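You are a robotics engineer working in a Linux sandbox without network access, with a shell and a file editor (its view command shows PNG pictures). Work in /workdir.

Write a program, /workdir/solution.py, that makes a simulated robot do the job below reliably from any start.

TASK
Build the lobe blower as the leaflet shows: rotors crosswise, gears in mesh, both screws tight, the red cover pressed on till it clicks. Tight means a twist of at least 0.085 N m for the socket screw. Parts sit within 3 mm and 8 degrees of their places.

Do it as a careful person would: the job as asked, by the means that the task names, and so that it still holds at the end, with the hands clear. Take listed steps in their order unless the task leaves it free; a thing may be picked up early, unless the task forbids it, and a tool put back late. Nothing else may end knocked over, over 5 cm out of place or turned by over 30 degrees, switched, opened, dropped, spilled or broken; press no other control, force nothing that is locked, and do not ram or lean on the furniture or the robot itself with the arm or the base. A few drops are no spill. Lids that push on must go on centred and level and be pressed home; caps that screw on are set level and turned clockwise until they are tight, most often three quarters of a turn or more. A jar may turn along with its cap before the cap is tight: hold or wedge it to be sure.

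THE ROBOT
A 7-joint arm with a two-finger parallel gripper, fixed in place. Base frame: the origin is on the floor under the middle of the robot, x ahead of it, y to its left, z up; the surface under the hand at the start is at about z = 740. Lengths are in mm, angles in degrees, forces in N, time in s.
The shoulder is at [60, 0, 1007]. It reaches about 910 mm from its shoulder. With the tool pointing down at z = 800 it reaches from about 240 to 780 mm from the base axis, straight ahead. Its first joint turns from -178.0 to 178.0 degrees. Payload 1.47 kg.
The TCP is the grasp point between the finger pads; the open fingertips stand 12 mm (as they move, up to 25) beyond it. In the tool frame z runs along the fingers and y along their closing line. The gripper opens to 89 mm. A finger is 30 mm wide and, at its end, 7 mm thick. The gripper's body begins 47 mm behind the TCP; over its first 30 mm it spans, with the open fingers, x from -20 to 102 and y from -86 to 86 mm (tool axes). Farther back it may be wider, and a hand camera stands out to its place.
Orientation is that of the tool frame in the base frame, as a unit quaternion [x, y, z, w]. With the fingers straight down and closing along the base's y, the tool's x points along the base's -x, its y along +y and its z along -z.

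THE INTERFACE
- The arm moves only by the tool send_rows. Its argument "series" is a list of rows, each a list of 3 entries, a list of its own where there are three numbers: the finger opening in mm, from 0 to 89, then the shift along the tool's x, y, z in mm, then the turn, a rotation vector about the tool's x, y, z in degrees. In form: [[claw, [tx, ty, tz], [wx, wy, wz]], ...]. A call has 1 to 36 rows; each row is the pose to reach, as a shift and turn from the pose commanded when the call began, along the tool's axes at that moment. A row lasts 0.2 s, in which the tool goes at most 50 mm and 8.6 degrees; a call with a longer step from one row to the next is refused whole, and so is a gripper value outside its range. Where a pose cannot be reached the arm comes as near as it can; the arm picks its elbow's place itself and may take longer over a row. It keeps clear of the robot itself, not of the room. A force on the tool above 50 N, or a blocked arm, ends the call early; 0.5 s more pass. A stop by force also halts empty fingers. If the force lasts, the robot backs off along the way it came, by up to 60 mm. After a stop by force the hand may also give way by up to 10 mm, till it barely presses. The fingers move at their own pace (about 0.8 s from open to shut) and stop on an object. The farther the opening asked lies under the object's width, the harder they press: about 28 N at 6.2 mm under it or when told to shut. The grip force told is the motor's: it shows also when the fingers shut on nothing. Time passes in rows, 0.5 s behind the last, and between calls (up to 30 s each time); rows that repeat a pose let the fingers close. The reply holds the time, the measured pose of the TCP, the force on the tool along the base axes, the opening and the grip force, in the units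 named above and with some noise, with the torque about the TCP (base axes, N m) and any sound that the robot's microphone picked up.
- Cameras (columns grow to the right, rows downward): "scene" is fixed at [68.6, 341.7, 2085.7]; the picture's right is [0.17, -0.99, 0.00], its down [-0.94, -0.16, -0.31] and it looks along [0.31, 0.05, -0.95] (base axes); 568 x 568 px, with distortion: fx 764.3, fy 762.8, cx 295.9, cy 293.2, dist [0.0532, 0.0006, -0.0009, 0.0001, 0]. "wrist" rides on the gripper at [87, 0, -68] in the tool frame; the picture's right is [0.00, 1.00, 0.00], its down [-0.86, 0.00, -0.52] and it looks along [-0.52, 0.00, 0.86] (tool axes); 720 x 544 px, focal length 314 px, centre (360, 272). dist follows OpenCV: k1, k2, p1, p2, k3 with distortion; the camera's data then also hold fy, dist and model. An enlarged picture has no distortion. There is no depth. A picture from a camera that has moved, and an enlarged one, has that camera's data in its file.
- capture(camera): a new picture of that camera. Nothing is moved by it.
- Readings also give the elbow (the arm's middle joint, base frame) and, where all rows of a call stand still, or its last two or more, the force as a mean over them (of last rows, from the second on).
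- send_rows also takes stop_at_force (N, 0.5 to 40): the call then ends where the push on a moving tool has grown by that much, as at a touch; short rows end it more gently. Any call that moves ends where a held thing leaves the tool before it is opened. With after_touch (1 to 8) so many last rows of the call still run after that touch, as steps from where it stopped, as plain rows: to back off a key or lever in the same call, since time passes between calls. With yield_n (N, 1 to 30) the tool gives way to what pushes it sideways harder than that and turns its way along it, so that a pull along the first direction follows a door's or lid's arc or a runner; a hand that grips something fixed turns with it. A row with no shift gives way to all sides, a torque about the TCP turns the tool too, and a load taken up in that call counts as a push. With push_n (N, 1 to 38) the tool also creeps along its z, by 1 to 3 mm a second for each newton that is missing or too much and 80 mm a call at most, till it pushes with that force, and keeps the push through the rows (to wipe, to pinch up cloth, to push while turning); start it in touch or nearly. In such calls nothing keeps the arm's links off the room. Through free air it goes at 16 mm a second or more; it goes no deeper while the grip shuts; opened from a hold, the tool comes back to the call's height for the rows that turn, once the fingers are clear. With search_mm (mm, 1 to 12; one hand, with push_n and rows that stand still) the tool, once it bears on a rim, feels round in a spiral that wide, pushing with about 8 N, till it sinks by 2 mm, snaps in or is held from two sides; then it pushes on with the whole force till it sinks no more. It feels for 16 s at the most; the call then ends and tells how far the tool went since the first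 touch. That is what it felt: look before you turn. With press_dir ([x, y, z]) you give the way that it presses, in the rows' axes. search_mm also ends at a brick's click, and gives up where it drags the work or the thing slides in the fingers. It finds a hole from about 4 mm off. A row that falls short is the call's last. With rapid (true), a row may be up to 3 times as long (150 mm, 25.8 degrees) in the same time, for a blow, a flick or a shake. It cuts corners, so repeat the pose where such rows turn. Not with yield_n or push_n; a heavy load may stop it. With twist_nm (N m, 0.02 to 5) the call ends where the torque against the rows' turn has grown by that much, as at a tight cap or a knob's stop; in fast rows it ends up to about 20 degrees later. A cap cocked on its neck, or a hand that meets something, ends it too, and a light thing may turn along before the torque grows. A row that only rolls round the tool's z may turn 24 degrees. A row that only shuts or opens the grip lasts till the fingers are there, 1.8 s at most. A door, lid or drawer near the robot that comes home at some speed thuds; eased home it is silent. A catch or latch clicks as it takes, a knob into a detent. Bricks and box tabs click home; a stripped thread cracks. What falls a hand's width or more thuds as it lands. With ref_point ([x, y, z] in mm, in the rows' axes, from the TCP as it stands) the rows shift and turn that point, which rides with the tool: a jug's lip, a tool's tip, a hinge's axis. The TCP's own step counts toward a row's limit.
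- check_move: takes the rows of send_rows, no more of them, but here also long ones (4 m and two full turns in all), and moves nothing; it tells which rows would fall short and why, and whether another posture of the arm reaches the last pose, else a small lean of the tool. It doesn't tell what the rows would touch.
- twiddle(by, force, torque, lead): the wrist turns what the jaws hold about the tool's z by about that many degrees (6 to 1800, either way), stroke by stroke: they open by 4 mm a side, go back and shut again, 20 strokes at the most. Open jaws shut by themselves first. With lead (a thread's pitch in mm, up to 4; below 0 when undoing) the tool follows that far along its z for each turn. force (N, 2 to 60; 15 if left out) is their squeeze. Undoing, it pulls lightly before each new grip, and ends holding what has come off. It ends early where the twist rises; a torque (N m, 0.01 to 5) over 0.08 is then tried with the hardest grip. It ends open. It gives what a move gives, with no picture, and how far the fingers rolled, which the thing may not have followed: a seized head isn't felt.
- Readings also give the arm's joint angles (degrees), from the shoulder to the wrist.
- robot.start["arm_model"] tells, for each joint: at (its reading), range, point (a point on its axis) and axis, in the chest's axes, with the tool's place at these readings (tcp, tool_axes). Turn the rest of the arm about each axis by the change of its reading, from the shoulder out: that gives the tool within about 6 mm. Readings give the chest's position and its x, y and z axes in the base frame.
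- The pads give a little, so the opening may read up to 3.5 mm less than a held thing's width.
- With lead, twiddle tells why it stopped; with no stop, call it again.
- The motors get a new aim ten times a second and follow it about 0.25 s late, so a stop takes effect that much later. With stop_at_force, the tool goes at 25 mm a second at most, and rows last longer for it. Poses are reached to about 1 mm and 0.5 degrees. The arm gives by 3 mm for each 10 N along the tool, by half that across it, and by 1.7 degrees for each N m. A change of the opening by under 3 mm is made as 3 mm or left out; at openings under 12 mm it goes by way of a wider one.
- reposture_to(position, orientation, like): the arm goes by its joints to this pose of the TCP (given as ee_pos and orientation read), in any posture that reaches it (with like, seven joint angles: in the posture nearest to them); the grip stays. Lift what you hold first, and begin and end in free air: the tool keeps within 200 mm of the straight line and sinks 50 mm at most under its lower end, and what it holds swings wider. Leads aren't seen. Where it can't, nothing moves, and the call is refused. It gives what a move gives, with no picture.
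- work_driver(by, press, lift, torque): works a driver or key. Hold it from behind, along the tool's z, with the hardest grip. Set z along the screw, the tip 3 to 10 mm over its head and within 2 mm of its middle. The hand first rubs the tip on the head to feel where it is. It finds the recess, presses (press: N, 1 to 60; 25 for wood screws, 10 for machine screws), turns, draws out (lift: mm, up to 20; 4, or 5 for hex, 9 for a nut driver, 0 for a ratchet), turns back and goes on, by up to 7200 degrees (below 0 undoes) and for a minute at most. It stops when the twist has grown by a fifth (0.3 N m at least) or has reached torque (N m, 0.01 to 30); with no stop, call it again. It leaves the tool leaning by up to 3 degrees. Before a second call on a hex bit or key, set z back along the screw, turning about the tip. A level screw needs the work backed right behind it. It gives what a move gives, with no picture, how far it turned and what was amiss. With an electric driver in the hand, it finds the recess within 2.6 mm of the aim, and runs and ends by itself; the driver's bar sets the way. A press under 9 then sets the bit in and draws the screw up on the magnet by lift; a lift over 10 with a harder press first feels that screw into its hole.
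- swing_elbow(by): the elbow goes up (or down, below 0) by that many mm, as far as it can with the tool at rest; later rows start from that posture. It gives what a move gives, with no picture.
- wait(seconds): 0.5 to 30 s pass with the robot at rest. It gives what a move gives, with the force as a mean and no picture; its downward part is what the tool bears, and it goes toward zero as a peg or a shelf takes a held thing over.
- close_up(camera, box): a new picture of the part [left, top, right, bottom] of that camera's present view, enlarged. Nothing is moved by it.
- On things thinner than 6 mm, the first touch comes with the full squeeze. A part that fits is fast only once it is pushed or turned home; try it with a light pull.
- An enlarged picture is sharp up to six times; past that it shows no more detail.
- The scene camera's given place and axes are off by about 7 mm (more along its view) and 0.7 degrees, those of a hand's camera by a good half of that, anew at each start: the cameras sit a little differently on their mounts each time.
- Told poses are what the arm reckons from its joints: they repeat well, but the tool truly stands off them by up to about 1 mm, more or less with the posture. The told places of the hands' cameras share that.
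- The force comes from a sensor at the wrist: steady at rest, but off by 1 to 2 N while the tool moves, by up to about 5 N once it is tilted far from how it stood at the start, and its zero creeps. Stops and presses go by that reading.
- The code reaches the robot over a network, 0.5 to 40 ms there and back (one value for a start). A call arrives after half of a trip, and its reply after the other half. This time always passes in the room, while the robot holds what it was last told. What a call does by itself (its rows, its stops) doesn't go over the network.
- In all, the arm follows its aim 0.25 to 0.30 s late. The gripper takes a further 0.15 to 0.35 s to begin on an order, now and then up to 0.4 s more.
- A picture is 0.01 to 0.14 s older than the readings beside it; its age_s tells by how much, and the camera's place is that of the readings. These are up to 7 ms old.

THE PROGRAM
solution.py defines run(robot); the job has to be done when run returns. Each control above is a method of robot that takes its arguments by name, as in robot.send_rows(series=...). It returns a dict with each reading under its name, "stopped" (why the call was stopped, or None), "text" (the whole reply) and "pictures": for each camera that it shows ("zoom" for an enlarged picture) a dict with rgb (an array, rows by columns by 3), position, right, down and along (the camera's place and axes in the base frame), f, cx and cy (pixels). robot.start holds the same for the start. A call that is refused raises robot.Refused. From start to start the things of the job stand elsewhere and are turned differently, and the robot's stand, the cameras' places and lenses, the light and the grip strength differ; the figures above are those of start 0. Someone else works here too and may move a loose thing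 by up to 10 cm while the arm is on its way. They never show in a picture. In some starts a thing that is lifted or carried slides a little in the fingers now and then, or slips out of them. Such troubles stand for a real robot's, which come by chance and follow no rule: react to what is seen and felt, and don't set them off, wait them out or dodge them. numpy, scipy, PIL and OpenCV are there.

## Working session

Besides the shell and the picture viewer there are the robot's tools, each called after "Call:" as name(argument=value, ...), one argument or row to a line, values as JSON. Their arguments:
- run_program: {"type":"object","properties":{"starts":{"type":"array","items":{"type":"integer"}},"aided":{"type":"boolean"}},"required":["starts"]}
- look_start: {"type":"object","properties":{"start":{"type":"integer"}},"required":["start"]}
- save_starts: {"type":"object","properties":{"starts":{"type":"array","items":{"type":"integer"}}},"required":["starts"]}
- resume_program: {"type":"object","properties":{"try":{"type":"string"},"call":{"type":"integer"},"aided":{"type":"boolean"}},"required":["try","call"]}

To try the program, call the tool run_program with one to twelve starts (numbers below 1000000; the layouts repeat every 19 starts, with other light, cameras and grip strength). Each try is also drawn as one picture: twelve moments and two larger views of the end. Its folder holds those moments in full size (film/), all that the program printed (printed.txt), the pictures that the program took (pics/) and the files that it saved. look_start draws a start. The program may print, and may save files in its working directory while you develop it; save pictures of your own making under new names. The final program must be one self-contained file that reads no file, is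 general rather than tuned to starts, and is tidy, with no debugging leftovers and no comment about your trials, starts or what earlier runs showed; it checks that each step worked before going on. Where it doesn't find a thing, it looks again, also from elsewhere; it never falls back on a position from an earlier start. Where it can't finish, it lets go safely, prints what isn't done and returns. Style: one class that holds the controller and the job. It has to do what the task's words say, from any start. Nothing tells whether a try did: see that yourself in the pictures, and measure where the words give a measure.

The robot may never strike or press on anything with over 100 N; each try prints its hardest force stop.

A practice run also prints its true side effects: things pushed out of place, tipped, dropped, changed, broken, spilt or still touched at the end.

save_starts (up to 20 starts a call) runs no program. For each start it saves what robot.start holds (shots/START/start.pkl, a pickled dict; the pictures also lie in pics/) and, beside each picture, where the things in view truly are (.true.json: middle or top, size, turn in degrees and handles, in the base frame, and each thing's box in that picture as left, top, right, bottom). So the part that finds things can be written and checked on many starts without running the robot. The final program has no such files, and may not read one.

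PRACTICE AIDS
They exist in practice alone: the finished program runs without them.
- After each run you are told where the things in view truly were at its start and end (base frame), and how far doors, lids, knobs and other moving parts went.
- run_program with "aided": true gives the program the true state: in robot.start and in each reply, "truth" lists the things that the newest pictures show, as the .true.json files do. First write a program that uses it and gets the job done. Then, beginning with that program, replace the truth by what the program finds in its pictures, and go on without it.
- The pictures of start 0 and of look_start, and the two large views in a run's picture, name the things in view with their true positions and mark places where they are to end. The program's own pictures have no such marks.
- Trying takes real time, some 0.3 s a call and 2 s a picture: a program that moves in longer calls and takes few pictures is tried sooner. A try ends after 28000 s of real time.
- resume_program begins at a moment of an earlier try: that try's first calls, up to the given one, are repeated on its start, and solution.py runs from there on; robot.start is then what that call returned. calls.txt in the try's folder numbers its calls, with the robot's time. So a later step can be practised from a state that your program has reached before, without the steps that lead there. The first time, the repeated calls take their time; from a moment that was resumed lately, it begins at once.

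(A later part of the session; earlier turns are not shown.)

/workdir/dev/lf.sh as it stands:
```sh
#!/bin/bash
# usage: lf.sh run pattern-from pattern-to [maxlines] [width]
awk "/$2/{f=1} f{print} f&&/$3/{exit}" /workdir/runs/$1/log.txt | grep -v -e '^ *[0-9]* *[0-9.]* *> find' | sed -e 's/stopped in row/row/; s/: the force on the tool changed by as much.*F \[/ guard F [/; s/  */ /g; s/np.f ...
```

```bash
cd /workdir; ls runs/024_start2; dev/lf.sh 024_start2 "DROP screw" "RESULT" 50 150
```

```text
calls.txt
ctx.pkl
end.pkl
film
film.png
log.txt
pics
printed.txt
solution.py
 333 727.3 DROP screw 0
 333 727.3 > back_off 
 354 766.4 make_out 4 pic 95 [555. 268. 744.] 87:8.1(0.74) 87:8.1(0.74) 87:7.5(0.78)
 354 766.4 recognise_part screw True [565.26 234.92 743.02 -162.8 86.96] TRUE d=[-0.3 -0. -0.6] dyaw=0.0 tilt=87/87.0 z=[-4. 11.] cpu 29
 354 766.4 choose_grasp screw (10, (0, 0, 58), -20) op 26 fits False tilt 0 pinch [7. -0. -2.26] r 557 
 365 804.8 press z 5.7 short 1.5 F [-0.3 0.5 4.1]/2 op 26.5 
 373 813.8 measure_grip True pic 96 [0.34, 0.87, 0.87] [1.5 1.2 -0.] [-0.4 0.5 -1.] op 9.6 TRUE d=[0.8 -2.4 -0.6] dyaw=0.0 tilt=87/86.4 z=[101. 116.] 
 373 813.8 > park 
 374 813.8 measure_grip True pic 97 [0.87, 0.87] [0. 0. -0.] [-0. -0. -0.] op 9.6 TRUE d=[0.8 -1.4 -0.6] dyaw=0.0 tilt=87/86.4 z=[101. 116.] 
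 376 818.3 spot screw hole True pic 98 [0.75] [668.56 152.56 772.1 -0. 0.] 
 379 822.7 measure_grip True pic 99 [0.88, 0.75] [-0.8 0.1 -1.9] [-0.1 -2.1 -0.1] op 9.6 TRUE d=[-0.5 1.2 -2.1] dyaw=0.0 tilt=1/2.2 z=[39. 101.] 
 386 830.3 press z 34.1 short 6.6 F [-0.6 -0.7 10.5]/6 op 9.6 
 392 836.9 press z 34.2 short 6.8 F [-0.6 0.6 7.8]/6 op 9.6 
 397 842.4 press z 34.1 short 6.6 F [-0.6 -0.4 8.5]/6 op 9.6 
 403 849.0 press z 34.1 short 6.6 F [-0.6 0.1 8.1]/6 op 9.6 
 409 855.6 press z 34.2 short 6.8 F [-0.1 -0.5 9.4]/6 op 9.6 
 415 862.2 press z 34.0 short 6.5 F [0.3 0.1 9.2]/6 op 9.6 
 421 868.8 press z 33.8 short 6.3 F [0.2 -0.6 9.1]/6 op 9.1 
 426 874.3 press z 33.9 short 6.5 F [-0.9 -0.1 8.2]/6 op 9.1 
 432 880.9 press z 33.9 short 6.5 F [-1. -0.4 8.4]/6 op 9.6 
 437 886.3 press z 33.9 short 6.5 F [-0.6 -0.7 7.6]/6 op 9.1 
 442 891.8 press z 33.8 short 6.3 F [0.2 0.4 6.8]/6 op 9.1 
 447 897.2 press z 33.9 short 6.3 F [-0.8 -0.7 8.8]/6 op 9.1 
 452 902.6 press z 33.8 short 6.3 F [-1.1 0.2 7.6]/6 op 9.1 
 457 908.1 press z 33.9 short 6.4 F [0.4 -0.1 7.]/6 op 9.1 
 462 913.5 press z 33.9 short 6.5 F [-0.5 0.4 7.7]/6 op 9.1 
 467 918.9 press z 33.8 short 6.2 F [0.5 0.3 8.7]/6 op 9.1 
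 472 924.4 press z 33.9 short 6.5 F [-0.5 0.1 7.7]/6 op 9.1 
 473 925.3 RAISE lower ("the screw doesn't go in")
 473 925.3 PRINT Trying again, as the screw doesn't go in.
 473 925.3 > back_off 
 475 928.5 > park 
 476 928.5 measure_grip True pic 100 [0.51, 0.57, 0.68] [13.2 -0.3 19.8] [0.1 24. 0.1] op 8.8 TRUE d=[-3.9 -8. -4.4] dyaw=0.0 tilt=3/23.8 z=[103. 165.
 478 930.5 spot screw hole True pic 101 [0.73] [662.43 144.45 772.12 -0. 0.] 
 481 934.9 measure_grip True pic 102 [0.61, 0.67] [-6.2 -0.1 6.3] [0.1 0. 0.] op 8.8 TRUE d=[-3.8 -9.7 8.5] dyaw=0.0 tilt=23/0.3 z=[40. 102.] 
 495 951.3 press z 24.3 short -3.0 F [-0.1 -0.1 -0.2]/6 op 8.8 
 500 958.0 press z 0.5 short -2.8 F [-0.1 -0.4 -0.1]/4 op 8.8 
 505 964.2 choose_grasp screw (10, 0, 210, 0) op 26 fits True tilt 0 pinch [0. 0. -6.] r 620 
 508 968.3 spot screw False pic 103 [0.35] [662.43 144.45 745.06 164.67 0.] TRUE d=[34.6 -20.5 -0.6] dyaw=0.0 tilt=0/0.0 z=[5. 66.] 
 511 970.8 spot screw False pic 104 [0.25] [662.43 144.45 745.06 164.67 0.] TRUE d=[34.6 -20.5 -0.6] dyaw=0.0 tilt=0/0.0 z=[5. 66.] 
 514 976.3 spot screw False pic 105 [0.12] [662.43 144.45 745.06 164.67 0.] TRUE d=[34.6 -20.5 -0.6] dyaw=0.0 tilt=0/0.0 z=[5. 66.] 
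 532 1017.3 make_out 4 pic 112 [626. 136. 744.] 87:7.5(0.72) 87:7.5(0.72) 87:7.3(0.78)
 532 1017.3 recognise_part screw True [645.27 107.93 743.02 -146.28 86.94] TRUE d=[-0.4 -0.3 -0.6] dyaw=0.0 tilt=87/86.9 z=[-3. 10.] cpu 39
 532 1017.3 choose_grasp screw (10, (0, 0, 58), 60) op 18 fits False tilt 0 pinch [-13. 0. -2.5] r 595 
 543 1057.4 measure_grip True pic 113 [0.39, 0.76, 0.8] [-1.6 -1. 1.] [0.8 -0.2 -0.5] op 9.6 TRUE d=[-0.8 0.2 0.8] dyaw=0.0 tilt=87/86.8 z=[103. 116.]
 543 1057.4 > park 
 544 1057.4 measure_grip True pic 114 [0.77, 0.81] [-0.7 -0. 0.8] [-0.1 -0.9 0.1] op 9.6 TRUE d=[-1.1 0.5 1.2] dyaw=0.0 tilt=87/85.9 z=[103. 116.] 
 546 1062.3 spot screw hole True pic 115 [1.0] [668.21 152.7 772.1 -0. 0.] 
 549 1066.7 measure_grip True pic 116 [0.76, 0.77] [0.6 0.1 -0.3] [-0.1 0.6 0.1] op 9.6 TRUE d=[0.4 0.8 0.4] dyaw=0.0 tilt=1/0.6 z=[41. 103.] 
 557 1075.5 press z 31.5 short 3.9 F [0.4 -0.1 7.3]/6 op 9.6 
```

```bash
cd /workdir; dev/lf.sh 024_start3 "DROP screw" "RESULT" 70 150
```

```text
 54 101.0 DROP screw 0
 54 101.0 > back_off 
 75 140.2 make_out 4 pic 26 [642. 134. 744.] 88:4.7(0.62) 88:4.7(0.57) 87:3.8(0.58)
 85 169.7 make_out 4 pic 30 [507. 346. 807.] 115:-4.6(0.03) 58:-4.6(0.06) 88:-4.8(0.00)
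 96 199.5 make_out 4 pic 34 [878. 35. 778.] 180:-3.1(0.10) 69:-3.2(0.11) 65:-3.2(0.08)
 106 229.0 make_out 4 pic 38 [748. -36. 801.] 88:-3.9(0.08) 88:-3.9(0.03) 88:-4.0(0.13)
 117 254.9 make_out 4 pic 42 [874. 10. 760.] 77:-3.3(0.10) 65:-3.5(0.11) 115:-3.7(0.10)
 127 281.5 make_out 4 pic 46 [818. 67. 779.] 180:1.4(0.55) 3:1.4(0.55) 180:1.3(0.53)
 127 281.5 recognise_part screw True [667.32 145.9 742.74 -64.84 87.93] TRUE d=[0.3 0.1 0.2] dyaw=0.0 tilt=87/87.9 z=[-4. 11.] cpu 116
 127 281.5 choose_grasp screw (6, (0, 0, 38), 0) op 22 fits False tilt 90 pinch [-0. -0. -3.18] r 625 
 139 325.7 press z -0.1 short 1.1 F [-0.9 0.3 2.6]/2 op 21.6 
 145 333.0 measure_grip True pic 47 [0.63, 0.63, 0.74] [0.1 0.1 0.7] [-0. -1.1 -0.1] op 4.8 TRUE d=[0.2 -0.1 -0.4] dyaw=0.0 tilt=88/86.8 z=[100. 115.]
 145 333.0 > park 
 146 333.0 measure_grip True pic 48 [0.74, 0.75] [-0.5 0. 1.] [-0. -1.6 0.1] op 4.8 TRUE d=[0.6 0. -0.2] dyaw=0.0 tilt=88/85.2 z=[100. 115.] 
 149 340.2 measure_grip True pic 49 [0.78, 0.78] [-0.1 0. 0.4] [-0. -0.7 0.1] op 4.8 TRUE d=[0.7 0.7 -0.6] dyaw=0.0 tilt=92/89.4 z=[6. 20.] 
 154 345.8 press z 6.5 short 3.2 F [0.8 0.6 4.1]/4 op 4.8 
 176 387.6 make_out 4 pic 56 [641. 103. 744.] 87:6.0(0.69) 87:5.8(0.68) 87:5.5(0.71)
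 176 387.6 recognise_part screw True [657.64 131.79 742.8 -29.58 86.89] TRUE d=[0.5 0.6 -0.5] dyaw=0.0 tilt=87/86.9 z=[-4. 11.] cpu 30
 176 387.6 choose_grasp screw (6, (0, 0, 46), 60) op 22 fits False tilt 0 pinch [-13. 0. -2.5] r 612 
 184 421.1 measure_grip True pic 57 [0.28, 0.72, 0.67] [-1.3 0. 1.] [-0. -2. 0.] op 4.4 TRUE d=[-0.4 -0.3 0.2] dyaw=0.0 tilt=87/84.9 z=[101. 116.] 
 184 421.1 > park 
 185 421.1 measure_grip True pic 58 [0.8, 0.78] [-0.2 0. 0.2] [0. -0.4 -0.] op 4.4 TRUE d=[0.5 -0.4 -0.7] dyaw=0.0 tilt=87/84.5 z=[101. 116.] 
 188 428.7 spot screw hole True pic 59 [0.81] [766.84 123.62 771.82 0. 0.] 
 191 433.1 measure_grip True pic 60 [0.82, 0.79] [-0. -0. 0.] [0. -0.4 -0.] op 4.4 TRUE d=[1.3 -0. 1.] dyaw=0.0 tilt=3/0.5 z=[40. 102.] 
 203 445.6 STOP send_rows row 3: the held thing left the tool; the commanded pose is now the measured one F [0.1, -1.2, -0.2]
 203 445.6 RAISE read ('the screw slipped out of the fingers')
 203 445.6 PRINT Trying again, as the screw slipped out of the fingers.
 203 445.6 > back_off 
 224 487.6 make_out 4 pic 67 [795. 153. 744.] 88:5.9(0.66) 88:5.9(0.66) 88:5.7(0.71)
 234 515.1 make_out 4 pic 71 [562. 292. 825.] 180:-3.7(0.08) 115:-4.0(0.03) 88:-4.2(0.00)
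 244 541.1 make_out 4 pic 75 [801. 140. 770.] 88:5.9(0.67) 88:5.0(0.68) 87:4.6(0.65)
 250 568.6 make_out 2 pic 77 [952. -90. 793.] 115:-3.0(0.02) 88:-3.1(0.00) 115:-3.3(0.02)
 261 590.2 make_out 4 pic 81 [798. 126. 815.] 87:4.9(0.74) 87:4.4(0.65) 111:0.0(0.40)
 272 629.7 make_out 4 pic 85 [815. 79. 779.] 180:2.8(0.82) 180:2.6(0.81) 179:2.5(0.83)
 272 629.7 recognise_part screw True [766.98 173.46 742.81 53.91 88.06] TRUE d=[0.4 -0.5 0.2] dyaw=0.0 tilt=87/88.1 z=[-5. 12.] cpu 117
 272 629.7 choose_grasp screw (6, (0, 0, 38), -20) op 10 fits False tilt 90 pinch [13. 0. -2.47] r 728 
 285 671.9 press z 5.1 short 0.9 F [1.6 0.6 2.8]/2 op 8.8 
 294 681.7 measure_grip True pic 86 [0.77, 0.81, 0.89] [0.2 -0.1 0.9] [-0.1 -1.3 -0.2] op 4.4 TRUE d=[-0.4 0.5 0.1] dyaw=0.0 tilt=87/86.7 z=[101. 117.
 294 681.7 > park 
 295 681.7 measure_grip True pic 87 [0.91, 0.81] [-0.4 -0. 1.4] [-0. -1.8 -0.] op 4.4 TRUE d=[-1. -0.1 0.4] dyaw=0.0 tilt=87/85.0 z=[101. 117.] 
 298 689.8 measure_grip True pic 88 [0.88, 0.91] [-0.1 0.1 0.3] [0. -0.5 0.1] op 4.4 TRUE d=[0.5 0.8 -0.2] dyaw=0.0 tilt=92/89.4 z=[5. 22.] 
 305 697.6 press z 5.8 short 2.6 F [0.2 -0.1 5.4]/4 op 4.4 
 328 739.7 make_out 4 pic 95 [641. 103. 744.] 87:6.6(0.72) 87:6.6(0.72) 87:6.5(0.71)
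 328 739.7 recognise_part screw True [658.21 132.65 742.73 -30.39 87.11] TRUE d=[0.2 -0.4 -0.3] dyaw=0.0 tilt=87/87.1 z=[-5. 12.] cpu 29
 328 739.7 choose_grasp screw (6, (0, 0, 46), 60) op 22 fits False tilt 0 pinch [-13. -0. -2.5] r 613 
 336 771.1 measure_grip True pic 96 [0.3, 0.71, 0.71] [-1.2 0.4 0.9] [-0.1 -1.8 0.] op 4.8 TRUE d=[0. -0.4 0.3] dyaw=0.0 tilt=88/85.7 z=[100. 117.] 
 336 771.1 > park 
 337 771.1 measure_grip True pic 97 [0.73, 0.73] [-0.2 -0. 0.2] [0.1 -0.3 -0.1] op 4.8 TRUE d=[-0.1 -0.4 0.4] dyaw=0.0 tilt=88/85.4 z=[100. 117.] 
 340 778.5 spot screw hole True pic 98 [0.88] [766.88 123.97 771.82 -0. 0.] 
 344 783.8 measure_grip True pic 99 [0.67, 0.64] [0.1 0. -0.1] [-0.1 -0.3 0.] op 4.8 TRUE d=[1.1 -0.4 0.8] dyaw=0.0 tilt=3/0.2 z=[41. 103.] 
 357 797.6 press z 26.3 short -1.2 F [0.8 0.2 0.4]/6 op 4.8 
 362 804.3 press z 4.5 short 1.1 F [-0.5 0.2 6.4]/4 op 4.4 
 367 810.8 choose_grasp screw (10, 0, 225, -7) op 26 fits True tilt 0 pinch [0. 0. -6.] r 718 
 369 815.6 spot screw True pic 100 [0.83] [768.3 122.54 744.7 119.68 2.54] TRUE d=[-1.2 0.4 0.8] dyaw=0.0 tilt=3/2.5 z=[5. 66.] 
 376 826.1 measure_grip True pic 101 [0.82, 0.6] [-2.1 -0.2 -0.5] [0.3 -2.8 0.1] op 10.0 TRUE d=[0.1 0.4 0.2] dyaw=0.0 tilt=3/4.1 z=[112. 174.] 
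 376 826.1 > park 
 377 826.1 measure_grip True pic 102 [0.81, 0.81] [-0. -0. -0.] [0.1 -0.1 0.] op 10.0 TRUE d=[0.1 0.4 0.2] dyaw=0.0 tilt=3/4.2 z=[112. 174.] 
 378 827.8 RAISE travel ('the arm was stopped on its way')
 378 827.8 PRINT Trying again, as the arm was stopped on its way.
 378 827.8 > back_off 
 380 830.1 > park 
 381 830.1 measure_grip True pic 103 [0.81, 0.81] [0. -0. 0.] [0. 0. 0.] op 10.0 TRUE d=[-0.5 0.6 0.4] dyaw=0.0 tilt=1/0.4 z=[127. 188.] 
 383 831.3 spot screw hole True pic 104 [0.62] [767.19 123.75 771.83 -0. 0.] 
 386 836.7 measure_grip True pic 105 [0.78, 0.78] [-0.1 0. -0.] [0. -0.1 -0.] op 10.0 TRUE d=[0. 0.7 -0.2] dyaw=0.0 tilt=1/0.0 z=[41. 102.] 
 393 844.5 press z 27.5 short -0.0 F [-0.5 0. -0.4]/6 op 10.0 
 397 850.2 press z 5.1 short 1.7 F [-0.9 0. 5.4]/4 op 10.0 
 402 856.7 RESULT screw ok 756
```

```bash
cd /workdir; grep -h -e make_out -e recognise_part runs/024_start*/log.txt | sed 's/  */ /g' | cut -d' ' -f3- | cut -c1-130 | awk '{ if ($0 ~ /make_out/) {n=split($0,a,"\\] "); split(a[2],b," "); printf "%s ", b[1]} else {print "=> " $0} }' | sed 's/recognise_part//; s/[0-9.]* *recog//' | cut -c1-260
```

```text
91:9.5(0.74) => 160.9  rotor True [ 375.27 398.54 752.45 -117.43 90.83] TRUE d=[ 0.1 -0.5 -0.8] dyaw=-0.6 tilt=90/90.8 z=[ 0. 23.] c
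0:10.5(0.87) => 328.4  dowel True [409.02 434.36 740.37 -2.22 0.03] TRUE d=[-0. -0.4 -0.4] dyaw=0.0 tilt=0/0.0 z=[ 0. 72.] cpu 14
87:7.7(0.84) => 441.7  screw True [ 577.4 273.76 743.31 -135.6 87.16] TRUE d=[-0.2 0.4 -0.8] dyaw=0.0 tilt=87/87.2 z=[-5. 12.] cpu 3
87:7.4(0.77) => 752.6  screw True [700.51 -37.03 743.27 28.04 87.24] TRUE d=[ 0.2 -0.1 -0.7] dyaw=0.0 tilt=88/87.2 z=[-4. 11.] cpu 2
180:7.1(0.61) 0:6.1(0.81) 21:-2.5(0.14) 179:-3.5(0.22) 180:6.7(0.68) 12:-1.2(0.31) => 1073.2  key True [ 804.7 341.84 855.17 -122.32 179.84] cpu 191
180:7.7(0.64) 179:5.4(0.64) 42:-5.1(0.16) 14:0.8(0.46) 24:-3.9(0.14) 0:-6.0(0.09) => 1346.2  key True [ 805.1 342.2 854.91 -122.26 179.85] cpu 209
0:12.2(0.90) => 1499.8  bearing True [328.97 453.91 740.39 4.9 0.07] cpu 12
0:12.4(0.91) => 1553.6  bearing True [335.14 458.24 740.39 -5.63 0.11] TRUE d=[-0.1 -0.2 -0.9] dyaw=0.0 tilt=180/0.1 z=[ 0. 15.] cpu
0:8.4(0.65) 0:10.4(0.74) => 193.7  rotor True [169.73 464.97 740.38 11.63 0.28] TRUE d=[ 0.1 0.1 -0.9] dyaw=0.4 tilt=0/0.3 z=[ 0. 91.] cpu 86
180:10.0(0.69) => 324.1  key True [630.78 280.36 854.7 74.3 179.82] cpu 51
180:10.5(0.71) => 425.3  key True [630.75 280.49 854.65 74.36 179.93] cpu 49
0:18.2(0.99) => 509.0  casing True [165.16 348.9 740.38 121.92 0.22] TRUE d=[-0.2 0.1 -0.9] dyaw=0.1 tilt=0/0.2 z=[ 0. 37.] cpu 24
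0:11.4(0.91) => 661.2  dowel True [405.1 364.86 740.13 -4.02 0.1 ] TRUE d=[-0.1 -0.8 -0.1] dyaw=0.0 tilt=0/0.1 z=[ 0. 72.] cpu 15
87:8.1(0.74) => 766.4  screw True [ 565.26 234.92 743.02 -162.8 86.96] TRUE d=[-0.3 -0. -0.6] dyaw=0.0 tilt=87/87.0 z=[-4. 11.] cpu 
87:7.5(0.72) => 1017.3  screw True [ 645.27 107.93 743.02 -146.28 86.94] TRUE d=[-0.4 -0.3 -0.6] dyaw=0.0 tilt=87/86.9 z=[-3. 10.] c
0:-0.4(0.00) 0:-0.4(0.00) 90:-3.4(0.17) 89:-1.7(0.23) 90:-2.2(0.16) 82:2.7(0.75) => 1299.9  bearing True [495. 293.83 754.42 162.65 81.69] TRUE d=[-127.8 90.3 -8.5] dyaw=0.0 tilt=0/81.7 z=[ 0. 15.] cp
180:9.2(0.67) 180:10.6(0.71) => 1437.3  key True [630.68 280.31 854.67 74.36 179.87] cpu 85
90:2.1(0.92) => 1541.2  bearing True [416.86 318.47 750.99 -18.69 89.97] TRUE d=[-49.5 65.6 -4. ] dyaw=0.0 tilt=0/90.0 z=[ 0. 15.] c
88:4.7(0.62) 115:-4.6(0.03) 180:-3.1(0.10) 88:-3.9(0.08) 77:-3.3(0.10) 180:1.4(0.55) => 281.5  screw True [667.32 145.9 742.74 -64.84 87.93] TRUE d=[0.3 0.1 0.2] dyaw=0.0 tilt=87/87.9 z=[-4. 11.] cpu 116
87:6.0(0.69) => 387.6  screw True [657.64 131.79 742.8 -29.58 86.89] TRUE d=[ 0.5 0.6 -0.5] dyaw=0.0 tilt=87/86.9 z=[-4. 11.] cpu 30
88:5.9(0.66) 180:-3.7(0.08) 88:5.9(0.67) 115:-3.0(0.02) 87:4.9(0.74) 180:2.8(0.82) => 629.7  screw True [766.98 173.46 742.81 53.91 88.06] TRUE d=[ 0.4 -0.5 0.2] dyaw=0.0 tilt=87/88.1 z=[-5. 12.] cpu 11
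87:6.6(0.72) => 739.7  screw True [658.21 132.65 742.73 -30.39 87.11] TRUE d=[ 0.2 -0.4 -0.3] dyaw=0.0 tilt=87/87.1 z=[-5. 12.] cpu 
0:10.6(0.83) => 913.8  bearing True [508.79 386.37 739.88 -9.98 0.22] TRUE d=[ 0.2 -0.4 -0.4] dyaw=0.0 tilt=0/0.2 z=[ 0. 15.] cpu 12
90:7.4(0.76) => 1014.1  dowel True [552.73 350.25 743.7 113.74 89.84] TRUE d=[0.2 0.2 0.2] dyaw=0.0 tilt=90/89.8 z=[-1. 9.] cpu 18
90:5.0(0.66) 88:2.7(0.75) 90:2.9(0.93) 90:1.1(0.67) 90:2.4(0.66) 90:-0.4(0.00) => 1289.7  dowel True [709.16 60.29 743.76 83.92 89.59] TRUE d=[-0.4 0.9 -0. ] dyaw=0.0 tilt=90/89.6 z=[-1. 9.] cpu 83
90:3.6(0.59) 90:1.7(0.57) 90:0.2(0.42) 87:1.6(0.57) 90:0.7(0.48) 90:1.4(0.51) => 1503.5  dowel True [661.84 135.21 743.84 150.63 89.73] TRUE d=[-0.2 0.2 -0. ] dyaw=0.0 tilt=90/89.7 z=[-1. 9.] cpu 8
90:-3.4(0.18) 70:-2.0(0.24) 90:-2.2(0.24) 0:-0.5(0.25) 90:-2.3(0.21) 90:-0.2(0.32) => 245.3  bearing False [410.3 56.4 740.01 0. 0. ] TRUE d=[ 1.7 271.6 -0.5] dyaw=0.0 tilt=0/0.0 z=[ 0. 15.] cpu 47
90:-1.2(0.20) 0:10.9(0.98) 82:1.4(0.64) 90:1.8(0.67) 80:-0.8(0.35) 90:0.6(0.44) => 407.1  bearing True [637.14 -88.85 750.91 79.7 89.95] TRUE d=[ 18.2 395.5 -3.9] dyaw=0.0 tilt=0/90.0 z=[ 0. 15.] cpu
90:-0.3(0.35) 89:-0.3(0.37) 0:-0.4(0.00) 90:-1.8(0.23) 0:-0.4(0.00) 90:0.0(0.35) => 615.4  bearing False [637.14 -88.85 750.91 79.7 89.95] TRUE d=[ 18.2 395.5 -3.9] dyaw=0.0 tilt=0/90.0 z=[ 0. 15.] cp
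77:1.5(0.52) 90:1.1(0.53) 90:-0.3(0.25) 81:0.1(0.41) 0:0.3(0.42) 90:1.3(0.62) => 787.0  bearing True [640.07 -87.65 759.72 84.52 77.44] TRUE d=[ 15.2 395.1 -14.3] dyaw=0.0 tilt=0/77.4 z=[ 0. 15.] c
0:-0.4(0.00) 0:0.3(0.44) 88:0.7(0.54) 0:-0.4(0.00) 0:0.4(0.47) 73:1.2(0.56) => 960.0  bearing True [ 640.37 -233.25 750.43 2.04 73.44] TRUE d=[ 7.9 534.1 -5.6] dyaw=0.0 tilt=0/73.4 z=[ 0. 15.] cp
89:7.0(0.61) 89:4.1(0.50) 89:5.5(0.55) 88:-6.3(0.05) 179:-3.3(0.24) 0:-4.7(0.12) => 1255.1  key True [ 624.1 -139.35 745.97 -113.89 89.13] cpu 234
90:-1.9(0.21) 85:0.1(0.42) 89:1.3(0.73) => 1448.1  bearing True [421.55 -34.1 752.88 -83.03 89.08] TRUE d=[-17. 361.2 -6. ] dyaw=0.0 tilt=0/89.1 z=[ 0. 15.] cp
90:8.1(0.63) 89:-4.0(0.21) 90:5.3(0.58) 88:-0.2(0.39) 70:-5.5(0.16) => 1665.4  key True [ 368.97 -527.2 746.31 -159.1 89.61] cpu 155
87:6.6(0.79) => 139.5  screw True [ 571.14 222.78 742.93 -132.84 86.83] TRUE d=[ 0.2 -0.4 -0.6] dyaw=0.0 tilt=87/86.8 z=[-5. 12.] cp
87:8.0(0.81) => 247.4  screw True [478.86 411.79 742.89 1.55 87.4 ] TRUE d=[-0.7 0.7 -0.3] dyaw=0.0 tilt=87/87.4 z=[-5. 12.] cpu 33
89:8.6(0.65) 90:8.1(0.63) 30:-6.4(0.14) 34:-6.6(0.12) 1:-5.6(0.09) 87:-2.9(0.30) => 698.0  key True [604.95 150.21 746.21 13.78 89.46] TRUE d=[-0.6 0.4 0.2] dyaw=0.2 tilt=90/89.5 z=[ 0. 14.] cpu 193
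90:8.6(0.80) => 992.5  dowel True [358.85 382.06 743.86 167.77 89.95] TRUE d=[-0.2 0.1 0.1] dyaw=0.0 tilt=90/89.9 z=[-1. 10.] cpu 17
90:9.2(0.84) => 1143.6  dowel True [488.85 484.28 743.86 -14.83 89.62] TRUE d=[-0.6 0.5 -0.1] dyaw=0.0 tilt=90/89.6 z=[-1. 9.] cpu 1
90:6.7(0.62) 83:-4.2(0.22) 93:-5.2(0.17) 90:-5.0(0.15) 90:-5.2(0.14) 0:-5.1(0.13) => 1548.2  rotor True [ 445.02 309.69 751.65 -158.45 90.27] TRUE d=[-0.3 -0. -0.4] dyaw=0.4 tilt=90/90.3 z=[ 0. 23.] cp
0:11.8(0.90) => 133.9  bearing True [265.04 237.51 739.86 2.49 0.21] TRUE d=[-0. -0.5 -0.4] dyaw=0.0 tilt=180/0.2 z=[ 0. 15.] cpu 11
90:8.2(0.66) 89:4.7(0.53) 11:-6.2(0.04) 18:-6.1(0.06) 89:7.3(0.62) => 404.6  key True [ 899.58 -78.74 746.53 -134.18 89.95] cpu 147
90:9.2(0.69) => 1035.1  key True [622.92 229.45 778.23 32.84 89.86] cpu 81
```

```bash
cd /workdir; dev/lf.sh 024_start4 "DROP key" "RESULT" 30 150; echo; dev/lf.sh 024_start7 "DROP key" "RESULT" 30 150
```

```text
 541 1010.6 DROP key 0
 541 1010.6 > back_off 
 542 1012.0 HEARD ['heard: thud']
 562 1056.1 make_out 4 pic 185 [530. -97. 750.] 89:7.0(0.61) 89:6.9(0.60) 89:6.8(0.60)
 572 1097.4 make_out 4 pic 189 [553. -100. 841.] 89:4.1(0.50) 89:3.0(0.51) 180:-5.1(0.17)
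 582 1136.5 make_out 4 pic 193 [553. -128. 880.] 89:5.5(0.55) 89:4.3(0.56) 1:-6.3(0.11)
 593 1173.8 make_out 4 pic 197 [577. -175. 868.] 88:-6.3(0.05) 0:-7.3(0.06) 5:-7.5(0.11)
 604 1210.4 make_out 4 pic 201 [528. -213. 871.] 179:-3.3(0.24) 99:-3.5(0.15) 1:-4.2(0.18)
 616 1255.1 make_out 4 pic 205 [296. -37. 751.] 0:-4.7(0.12) 1:-6.0(0.05) 5:-6.1(0.07)
 616 1255.1 recognise_part key True [624.1 -139.35 745.97 -113.89 89.13] cpu 234
 616 1255.1 choose_grasp key (5.5, (0, 0, 72), 10) op 21.5 fits False tilt 90 pinch [-7. -0. -2.5] r 581 
 624 1300.8 measure_grip True pic 206 [0.09, 0.64, 0.72] [0.5 -0.5 -2.8] [0.1 -0.1 -0.4] op 5.1 
 624 1300.8 > park 
 625 1300.8 measure_grip True pic 207 [0.74, 0.72] [-0.2 -0. 0.9] [0. -0.7 -0.] op 5.1 
 625 1300.8 RAISE park ('there is no place to put the key')
 625 1300.8 PRINT Trying again, as there is no place to put the key.
 625 1300.8 > back_off 
 627 1302.9 > park 
 628 1302.9 measure_grip True pic 208 [0.72, 0.7] [-0.3 -0.1 1.8] [0. -1.4 -0.2] op 5.1 
 628 1302.9 RAISE park ('there is no place to put the key')
 628 1302.9 PRINT Trying again, as there is no place to put the key.
 628 1302.9 > back_off 
 630 1304.9 > park 
 631 1304.9 measure_grip True pic 209 [0.72, 0.74] [-0.3 -0.1 1.8] [-0. -1.5 -0.] op 5.1 
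 631 1304.9 RAISE park ('there is no place to put the key')
 631 1304.9 PRINT Trying again, as there is no place to put the key.
 631 1304.9 > back_off 
 633 1306.9 > review 
 633 1306.9 > put_away 
 633 1306.9 > park 

 128 206.7 DROP key 0
 128 206.7 > back_off 
 129 208.1 HEARD ['heard: thud, thud, thud']
 149 251.2 make_out 4 pic 38 [826. -5. 746.] 90:8.2(0.66) 90:8.2(0.66) 90:7.4(0.68)
 160 291.9 make_out 4 pic 42 [796. -7. 819.] 89:4.7(0.53) 91:4.7(0.58) 91:4.6(0.58)
 170 331.2 make_out 4 pic 46 [801. 58. 834.] 11:-6.2(0.04) 0:-6.7(0.04) 23:-6.9(0.11)
 181 367.7 make_out 4 pic 50 [792. 75. 867.] 18:-6.1(0.06) 0:-7.0(0.04) 21:-7.1(0.07)
 192 404.6 make_out 4 pic 54 [813. 23. 802.] 89:7.3(0.62) 90:5.6(0.61) 90:5.6(0.61)
 192 404.6 recognise_part key True [899.58 -78.74 746.53 -134.18 89.95] cpu 147
 192 404.6 choose_grasp key (72, (0, 0, 105.5), -20) op 88 fits False tilt 0 pinch [7. 0. -3.3] r 843 
 200 443.6 measure_grip True pic 55 [0.62, 0.63, 0.63] [-0.4 -0.1 -3.5] [0.6 -1.9 -0.2] op 72.0 
 200 443.6 > park 
 201 443.6 measure_grip True pic 56 [0.6, 0.6, 0.59] [-0.2 -0. -0.5] [0.1 -0.3 -0.] op 72.0 
 204 452.2 spot screw hole True pic 57 [1.0] [707.25 113.14 771.81 0. 0.] 
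 207 456.7 measure_grip True pic 58 [0.77, 0.69] [-0.8 -0. -2.4] [0.1 -1.4 -0.] op 72.0 
 215 465.6 press z 32.4 short 5.0 F [0.4 0.1 7.5]/6 op 72.0 
 221 472.2 press z 32.4 short 4.9 F [0.3 -0.1 8.8]/6 op 72.0 
 226 477.6 press z 32.4 short 4.9 F [-1.3 0.9 6.6]/6 op 72.0 
 232 484.3 press z 32.4 short 5.0 F [-1.6 0.7 9.1]/6 op 72.0 
 238 490.9 press z 32.5 short 5.1 F [-0.9 0.5 10.5]/6 op 72.0 
 244 497.6 press z 32.4 short 5.0 F [-1.1 0.9 9.]/6 op 72.0 
 250 504.2 press z 32.2 short 4.8 F [-1.9 0.6 10.7]/6 op 72.0 
 255 509.7 press z 32.3 short 4.9 F [-1. 0.5 8.9]/6 op 72.0 
 260 515.1 press z 32.2 short 4.7 F [0.1 0.1 6.6]/6 op 72.0 
 265 520.6 press z 32.2 short 4.7 F [0.2 0.9 7.1]/6 op 72.0 
 271 527.2 press z 32.4 short 5.0 F [-0.1 0.1 8.9]/6 op 72.0 
 276 532.7 press z 32.4 short 4.9 F [-0.8 0.4 6.5]/6 op 72.0 
 281 538.1 press z 32.4 short 4.9 F [-1.1 0.8 7.2]/6 op 72.0 
 287 544.8 press z 32.4 short 5.0 F [0.5 0. 7.3]/6 op 72.0 
 293 551.4 press z 32.3 short 4.9 F [-0.7 -0.1 9.2]/6 op 72.0 
```

```bash
cd /workdir; dev/lf.sh 024_start7 "DROP key" "RESULT" 300 150 | grep -v 'press z 32' | sed -n '14,60p'; echo; dev/lf.sh 024_start5 "DROP key" "RESULT" 60 150 | grep -v make_out
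```

```text
 204 452.2 spot screw hole True pic 57 [1.0] [707.25 113.14 771.81 0. 0.] 
 207 456.7 measure_grip True pic 58 [0.77, 0.69] [-0.8 -0. -2.4] [0.1 -1.4 -0.] op 72.0 
 304 563.3 RAISE lower ("the key doesn't go in")
 304 563.3 PRINT Trying again, as the key doesn't go in.
 304 563.3 > back_off 
 306 566.5 > park 
 307 566.5 measure_grip True pic 59 [0.68, 0.67] [0.3 0. 1.3] [0. 0.7 0.] op 72.0 
 309 567.6 spot screw hole True pic 60 [1.0] [707.24 113.21 771.81 -0. 0.] 
 312 572.0 measure_grip True pic 61 [0.68, 0.68] [-0.9 0.1 -2.9] [-0.1 -1.7 -0.1] op 72.0 
 404 673.1 press z 31.9 short 4.5 F [-0.2 0.2 9.8]/6 op 72.0 
 417 687.4 RAISE lower ("the key doesn't go in")
 417 687.4 PRINT Trying again, as the key doesn't go in.
 417 687.4 > back_off 
 419 690.5 > park 
 420 690.5 measure_grip True pic 62 [0.68, 0.64] [0.7 -0.1 2.5] [0. 1.4 0.1] op 72.0 
 422 691.7 spot screw hole True pic 63 [1.0] [707.18 113.36 771.81 -0. 0.] 
 425 696.1 measure_grip True pic 64 [0.71, 0.69] [-0.8 -0. -2.6] [0. -1.5 -0.] op 72.0 
 436 707.7 press z 31.9 short 4.3 F [-2. -0.1 6.1]/6 op 72.0 
 468 742.8 press z 31.9 short 4.4 F [-1.6 0.5 6.1]/6 op 72.0 
 502 780.5 press z 31.9 short 4.3 F [-1.5 -0.3 9.2]/6 op 72.0 
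 512 791.4 press z 31.9 short 4.3 F [-2.4 -0.6 6.5]/6 op 72.0 
 523 803.3 RAISE lower ("the key doesn't go in")
 523 803.3 PRINT Trying again, as the key doesn't go in.
 523 803.3 > back_off 
 525 806.4 > review 
 525 806.4 > put_away 
 525 806.4 > park 
 526 806.4 measure_grip True pic 65 [0.68, 0.65] [0.6 -0. 2.3] [0. 1.3 0.1] op 72.0 
 528 807.5 spot screw hole True pic 66 [1.0] [707.34 113.42 771.81 0. 0.] 
 532 812.8 measure_grip True pic 67 [0.68, 0.7] [-0.8 0.3 -2.5] [-0.1 -1.4 -0.2] op 72.0 
 540 821.5 press z 31.9 short 4.3 F [-2.5 -0.4 6.9]/6 op 72.0 
 551 833.7 press z 31.9 short 4.4 F [0.2 -0.2 8.7]/6 op 72.0 
 556 839.1 press z 31.8 short 4.3 F [-0.1 0. 6.8]/6 op 72.0 
 561 844.6 press z 31.9 short 4.3 F [-1.7 -0.6 9.4]/6 op 72.0 
 566 850.1 press z 31.9 short 4.4 F [-1.2 -0.5 9.6]/6 op 72.0 
 571 855.5 press z 31.7 short 4.2 F [0. -0.1 9.3]/6 op 72.0 
 576 861.0 press z 31.7 short 4.2 F [-0.7 0.6 9.9]/6 op 72.0 
 581 866.4 press z 31.7 short 4.2 F [-2. -0.4 10.2]/6 op 72.0 
 607 895.1 press z 31.7 short 4.2 F [-1. 0.3 8.3]/6 op 72.0 
 617 906.0 press z 31.8 short 4.2 F [-1.2 -0.4 7.4]/6 op 72.0 
 622 911.5 press z 31.9 short 4.3 F [-0.9 -0.4 7.3]/6 op 72.0 
 623 912.5 RAISE lower ("the key doesn't go in")
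 623 912.5 > back_off 
 627 923.4 STOP send_rows row 16 guard F [-0.9, -0.6, -1.0]
 628 924.8 HEARD ['heard: thud']
 634 933.4 spot dowel True pic 68 [0.86] [332.34 473.94 744.82 134.8 0.2] TRUE d=[-0.4 0.1 0.2] dyaw=0.0 tilt=0/0.2 z=[5. 77.] 
 637 935.4 spot dowel True pic 69 [0.87] [304.38 502.2 744.81 134.8 0.17] TRUE d=[-0.4 -0.1 0.2] dyaw=0.0 tilt=0/0.2 z=[5. 77.] 

 283 457.0 DROP key 0
 283 457.0 > back_off 
 356 698.0 recognise_part key True [604.95 150.21 746.21 13.78 89.46] TRUE d=[-0.6 0.4 0.2] dyaw=0.2 tilt=90/89.5 z=[0. 14.] cpu 193
 356 698.0 choose_grasp key (72, (0, 0, 105.5), -20) op 88 fits False tilt 0 pinch [7. -0. -3.73] r 565 
 364 736.7 measure_grip True pic 75 [0.11, 0.68, 0.63] [-1.1 -0. -3.5] [-0.3 -2. -0.1] op 72.0 TRUE d=[-0.4 0.8 -1.6] dyaw=0.1 tilt=90/91.5 z=[110. 12
 364 736.7 > park 
 365 736.7 measure_grip True pic 76 [0.72, 0.71] [-0.4 0.1 -1.3] [-0.1 -0.8 -0.] op 72.0 TRUE d=[-0.3 0.8 -2.2] dyaw=0.0 tilt=90/92.2 z=[110. 124.] 
 368 742.6 spot screw hole True pic 77 [1.0] [707.46 113. 771.98 0. 0.] 
 372 747.9 measure_grip True pic 78 [0.8, 0.56] [-0.6 0.2 -2.] [-0.1 -1.3 -0.] op 72.0 TRUE d=[1.8 -1.9 0.1] dyaw=0.1 tilt=2/1.3 z=[42. 156.] 
 384 760.9 press z 31.7 short 4.2 F [-2.1 0.6 9.1]/6 op 72.0 
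 390 767.6 press z 31.5 short 4.0 F [0.2 1. 7.3]/6 op 72.0 
 395 773.1 press z 31.6 short 4.2 F [-1.4 0.2 10.3]/6 op 72.0 
 400 778.6 press z 31.5 short 4.1 F [-1.2 1.2 7.6]/6 op 72.0 
 405 784.2 press z 31.4 short 3.9 F [0.1 1.5 7.2]/6 op 72.0 
 410 789.7 press z 31.5 short 4.0 F [0.2 1.4 7.5]/6 op 72.0 
 415 795.2 press z 31.4 short 3.9 F [1.3 1.3 6.9]/6 op 72.0 
 420 800.8 press z 31.6 short 4.2 F [-2. -0.1 8.1]/6 op 72.0 
 425 806.3 press z 31.6 short 4.1 F [1.6 0.5 7.7]/6 op 72.0 
 430 811.8 press z 31.4 short 3.9 F [-0.4 0.7 9.]/6 op 72.0 
 435 817.4 press z 31.6 short 4.1 F [1.1 0.8 7.1]/6 op 72.0 
 440 822.9 press z 31.4 short 3.9 F [0. 1.4 7.2]/6 op 72.0 
 445 828.4 press z 31.5 short 4.0 F [-1.7 1.2 7.5]/6 op 72.0 
 450 834.0 press z 31.6 short 4.0 F [-0.2 0.3 7.6]/6 op 72.0 
 455 839.5 press z 31.6 short 4.0 F [0.2 0.2 8.8]/6 op 72.0 
 460 845.0 press z 31.5 short 4.0 F [-0.5 0.7 7.1]/6 op 72.0 
 466 851.7 press z 31.5 short 4.1 F [-1.6 0.4 8.7]/6 op 72.0 
 467 852.7 RAISE lower ("the key doesn't go in")
 467 852.7 PRINT Trying again, as the key doesn't go in.
 467 852.7 > back_off 
 469 855.9 > park 
 470 855.9 measure_grip True pic 79 [0.68, 0.63] [0.2 -0.2 0.9] [0.1 0.5 0.1] op 72.0 TRUE d=[1. -1.2 0.2] dyaw=0.2 tilt=3/0.3 z=[105. 219.] 
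 473 857.9 spot screw hole True pic 80 [1.0] [707.46 112.91 771.98 -0. 0.] 
 477 863.2 measure_grip True pic 81 [0.64, 0.57, 0.68] [-0.8 -0.5 6.9] [0.2 3.4 0.2] op 72.0 TRUE d=[-0.8 1. 3.1] dyaw=0.1 tilt=3/3.7 z=[41. 155.] 
 489 876.7 press z 24.8 short -2.7 F [2.2 -0.9 -0.8]/6 op 72.0 
 492 881.1 press z 3.6 short 0.1 F [-0.2 -0.4 0.]/4 op 72.0 
 497 887.6 choose_grasp key (14, 0, 0, 0) op 30 fits True tilt 0 pinch [0. 0. -6.] r 657 
 500 893.5 spot key True pic 82 [0.96] [708.02 112.98 744.84 44.15 1.13] TRUE d=[-0.1 0.6 -0.1] dyaw=-0.1 tilt=2/1.1 z=[4. 120.] 
 508 903.4 measure_grip True pic 83 [0.84, 0.79] [-1.1 -0.8 -0.] [0.4 -1.1 0.] op 14.1 TRUE d=[-0.2 0.7 -0.3] dyaw=-0.1 tilt=2/2.1 z=[104. 220.] 
 508 903.4 > park 
 509 903.4 measure_grip True pic 84 [0.84, 0.84] [-0. -0. 0.] [0. -0. 0.] op 14.1 TRUE d=[-0.2 0.7 -0.3] dyaw=-0.1 tilt=2/2.1 z=[104. 220.] 
 512 905.5 spot screw hole True pic 85 [1.0] [707.27 113.01 771.98 -0. 0.] 
 516 910.8 measure_grip True pic 86 [0.75, 0.78] [0.1 0.2 0.] [-0.1 0. -0.] op 14.1 TRUE d=[-0.2 -0. -0.2] dyaw=-0.0 tilt=0/0.2 z=[41. 155.] 
 527 922.6 press z 27.3 short -0.2 F [0.2 0.3 0.1]/6 op 14.1 
 531 928.3 press z 4.8 short 1.4 F [0.7 1. 4.9]/4 op 14.1 
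 536 934.5 RESULT key ok 478
```

```bash
cd /workdir; cat dev/rdry.py dev/dry.py; ls /tmp/pose_*; cat dev/sub.py
```

```text
"""kinematic dry run of rescues: python3 dev/rdry.py kind..."""
import sys; A=sys.argv[1:]; sys.argv=sys.argv[:1]
exec(open('dev/dry.py').read())
class C(B):
    def find(s,p,h=0):
        t=tilt_of(p.pose)
        if t<65: m=middle_of(p.kind,p.pose); p.pose=flat(*m[:2],s.table,yaw_of(p.pose))
        elif p.kind in('rotor','key'): p.pose=flat(*middle_of(p.kind,p.pose)[:2],s.table,np.degrees(np.arctan2(p.pose[1,2],p.pose[0,2]))+90)@rests(p.kind)[1]
        p.lost=False
    def park(s):
        p=s.held; BlowerBuilder.park(s); s.notes.append('park(t%.0f lean%.0f)'%(tilt_of(p.pose),180-tilt_of(p.pose@inv(s.grip))))
    def grasp(s,part,g):
        s.want=g.width; s.notes.append('%s%s'%(g.name,'' if g.fits else '!%d c%.0f'%(g.tilt,g.cost))); BlowerBuilder.grasp(s,part,g)
for d in drops(A):
    k=d['kind']; f='/tmp/pose_%s_%s.pkl'%(k,d['run'][9:])
    if not os.path.exists(f): continue
    pose=pickle.load(open(f,'rb'))
    pose=shifted(pose,max(d['state']['table']-moved(pose,MODELS[k].points)[:,2].min(),0)*UP)
    if tilt_of(pose)<3 and pose[2,3]<745: continue
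    R=Fake(0); b=C(R); R.b=b; st=dict(d['state']); st.pop('fitting'); b.__dict__.update(st); b.notes=[]; b.want=10; b.repose(from_polar(0,500,1080,90)); part=b.things[d['index']]; part.pose=pose; part.lost=False; t=time.process_time()
    if k in RACKS: part.home=flat(*part.home[:3,3],yaw_of(part.home))
    seat=b.base.pose@[s for g in plan() for s in g if s.kind==k][0].drop if k!='key' else part.home
    try: b.fetch(part,[seat]); r='ok'
    except RuntimeError as e: r='FAIL %s'%e
    print(k,d['run'][9:],'tilt %.0f r %.0f'%(tilt_of(pose),polar(pose)[1]),r,*b.notes[:7],'cpu %.0f bad %d'%(time.process_time()-t,R.bad),flush=True)
import sys,os,pickle,glob,json,time
os.environ['OMP_NUM_THREADS']='1'; os.environ['OPENBLAS_NUM_THREADS']='1'
exec(open('dev/off.py').read())
exec(compile(''.join(open(f).read() for f in sorted(glob.glob('src/[e-g]_*.py'))),'cls','exec'))
def racks(T):
    d=[p for k,p in T if k=='dowel']; c=[p for k,p in T if k=='screw']; mid=lambda x:(x[0][:3,3]+x[1][:3,3])/2*[1,1,0]+[0,0,740]; y=yaw_of(d[0])
    R=flat(*mid(c),y)@flat(35)
    return [('dowel rack',flat(*mid(d),y)@flat(-70)),('screw rack',R),('key',R@flat(50,0,5,90))]
class Fake:
    class Refused(Exception): pass
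    def __init__(s,i):
        s.start=pickle.load(open(f'shots/{i}/start.pkl','rb')); s.T=frame(s.start['ee_pos'],Rotation.from_quat(s.start['orientation']).as_rotvec(degrees=True)); s.op=89; s.t=0; s.b=None; s.bad=0
    def rep(s,stop=None):
        return {'ee_pos':s.T[:3,3],'orientation':Rotation.from_matrix(s.T[:3,:3]).as_quat(),'wrist_force':[0,0,0],'wrist_torque':[0,0,0],'opening':s.op,'stopped':stop,'text':'heard: snap','joint angles':[0]*7,'t':s.t}
    def send_rows(s,series,**k):
        assert 1<=len(series)<=36; A=s.T; P=A
        for c,t,w in series:
            Q=A@frame(t,w); d,a=apart(P,Q); r=turn_of(inv(P)@Q)
            assert d<=50 and (a<=8.6 or a<=24 and norm(r[:2])<.05 and d<1.5),(d,a,r)
            if not posture(Q): s.bad+=1
            P=Q
        s.T=P; s.t+=.2*len(series)+.5; s.op=series[-1][0] or s.b.want
        return s.rep()
    def reposture_to(s,position,orientation,like): s.T=frame(position,Rotation.from_quat(orientation).as_rotvec(degrees=True)); return s.rep()
class B(BlowerBuilder):
    def survey(s):
        T=layout(s.i); T+=racks(T)
        s.things=[SimpleNamespace(kind=k,pose=p,home=p,lost=False,seat=None,failed=[]) for k,p in T]; s.base=s.the('base'); s.want=10
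        if s.i in LEAF: s.things.append(SimpleNamespace(kind='leaflet',pose=LEAF[s.i],home=None,lost=False,seat=None,failed=[]))
        s.repose(from_polar(0,500,1080,90))
    def spot(s,t,reach=8): return True
    def measure_grip(s): return True
    def sits(s,p): p.pose=s.base.pose@p.seat; return True
    def grasp(s,part,g):
        s.want=g.width; s.notes.append('%s%s%s'%(part.kind[:3],round(tilt_of(g.grip@FINGERS_DOWN)) or '','' if g.fits else '!')); super().grasp(part,g)
    def run_down(s,p): s.want=10; super().run_down(p)
    def press(s,goal,force,tare,step=2):
        s.straight(shifted(goal,UP*(3 if s.held and s.held.kind=='key' and step==1.5 else .9))); return .9
    def turn_key(s,a):
        super().turn_key(a); s.k=getattr(s,'k',0)+1 if a<0 else 0
        return 200*(s.k>12)
    def park(s): s.notes.append('park'); super().park()
    def draw_near(s):
        p=s.base.pose; super().draw_near()
        if apart(p,s.base.pose)[0]>1: s.notes.append('slide%.0f'%apart(p,s.base.pose)[0])
def likeness(views,eye,kind,points): return np.ones(points.shape[:-1])
LEAF={}
for i in map(int,sys.argv[1:]):
    t=time.process_time(); R=Fake(i); b=B(R); R.b=b; b.i=i; b.notes=[]; print('L',i,end=' '); b.build(); print('   ',*b.notes,'sim %.0f cpu %.0f bad %d'%(R.t,time.process_time()-t,R.bad),flush=True)
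/tmp/pose_bearing_0.pkl
/tmp/pose_bearing_12.pkl
/tmp/pose_bearing_13.pkl
/tmp/pose_bearing_3.pkl
/tmp/pose_bearing_4.pkl
/tmp/pose_bearing_5.pkl
/tmp/pose_bearing_7.pkl
/tmp/pose_bearing_8.pkl
/tmp/pose_casing_0.pkl
/tmp/pose_casing_13.pkl
/tmp/pose_casing_3.pkl
/tmp/pose_casing_4.pkl
/tmp/pose_casing_5.pkl
/tmp/pose_casing_7.pkl
/tmp/pose_casing_8.pkl
/tmp/pose_cover_0.pkl
/tmp/pose_cover_12.pkl
/tmp/pose_cover_2.pkl
/tmp/pose_cover_3.pkl
/tmp/pose_cover_4.pkl
/tmp/pose_cover_5.pkl
/tmp/pose_cover_7.pkl
/tmp/pose_cover_8.pkl
/tmp/pose_dowel_0.pkl
/tmp/pose_dowel_12.pkl
/tmp/pose_dowel_13.pkl
/tmp/pose_dowel_2.pkl
/tmp/pose_dowel_4.pkl
/tmp/pose_dowel_5.pkl
/tmp/pose_dowel_7.pkl
/tmp/pose_dowel_8.pkl
/tmp/pose_gear_0.pkl
/tmp/pose_gear_1.pkl
/tmp/pose_gear_12.pkl
/tmp/pose_gear_13.pkl
/tmp/pose_gear_2.pkl
/tmp/pose_gear_3.pkl
/tmp/pose_gear_4.pkl
/tmp/pose_gear_5.pkl
/tmp/pose_gear_7.pkl
/tmp/pose_gear_8.pkl
/tmp/pose_head plate_0.pkl
/tmp/pose_head plate_12.pkl
/tmp/pose_head plate_13.pkl
/tmp/pose_head plate_2.pkl
/tmp/pose_head plate_3.pkl
/tmp/pose_head plate_4.pkl
/tmp/pose_head plate_5.pkl
/tmp/pose_head plate_7.pkl
/tmp/pose_head plate_8.pkl
/tmp/pose_key_1.pkl
/tmp/pose_key_12.pkl
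/tmp/pose_key_13.pkl
/tmp/pose_key_3.pkl
/tmp/pose_key_4.pkl
/tmp/pose_key_5.pkl
/tmp/pose_key_7.pkl
/tmp/pose_key_8.pkl
/tmp/pose_rotor_0.pkl
/tmp/pose_rotor_1.pkl
/tmp/pose_rotor_12.pkl
/tmp/pose_rotor_13.pkl
/tmp/pose_rotor_2.pkl
/tmp/pose_rotor_3.pkl
/tmp/pose_rotor_4.pkl
/tmp/pose_rotor_7.pkl
/tmp/pose_rotor_8.pkl
/tmp/pose_screw_0.pkl
/tmp/pose_screw_12.pkl
/tmp/pose_screw_13.pkl
/tmp/pose_screw_2.pkl
/tmp/pose_screw_3.pkl
/tmp/pose_screw_4.pkl
/tmp/pose_screw_5.pkl
/tmp/pose_screw_7.pkl
/tmp/pose_screw_8.pkl
def sub(p,*pairs):
    p='/workdir/'+p; s=open(p).read()
    for a,b in pairs:
        assert s.count(a)==1,(a,s.count(a))
        s=s.replace(a,b)
    open(p,'w').write(s)
```

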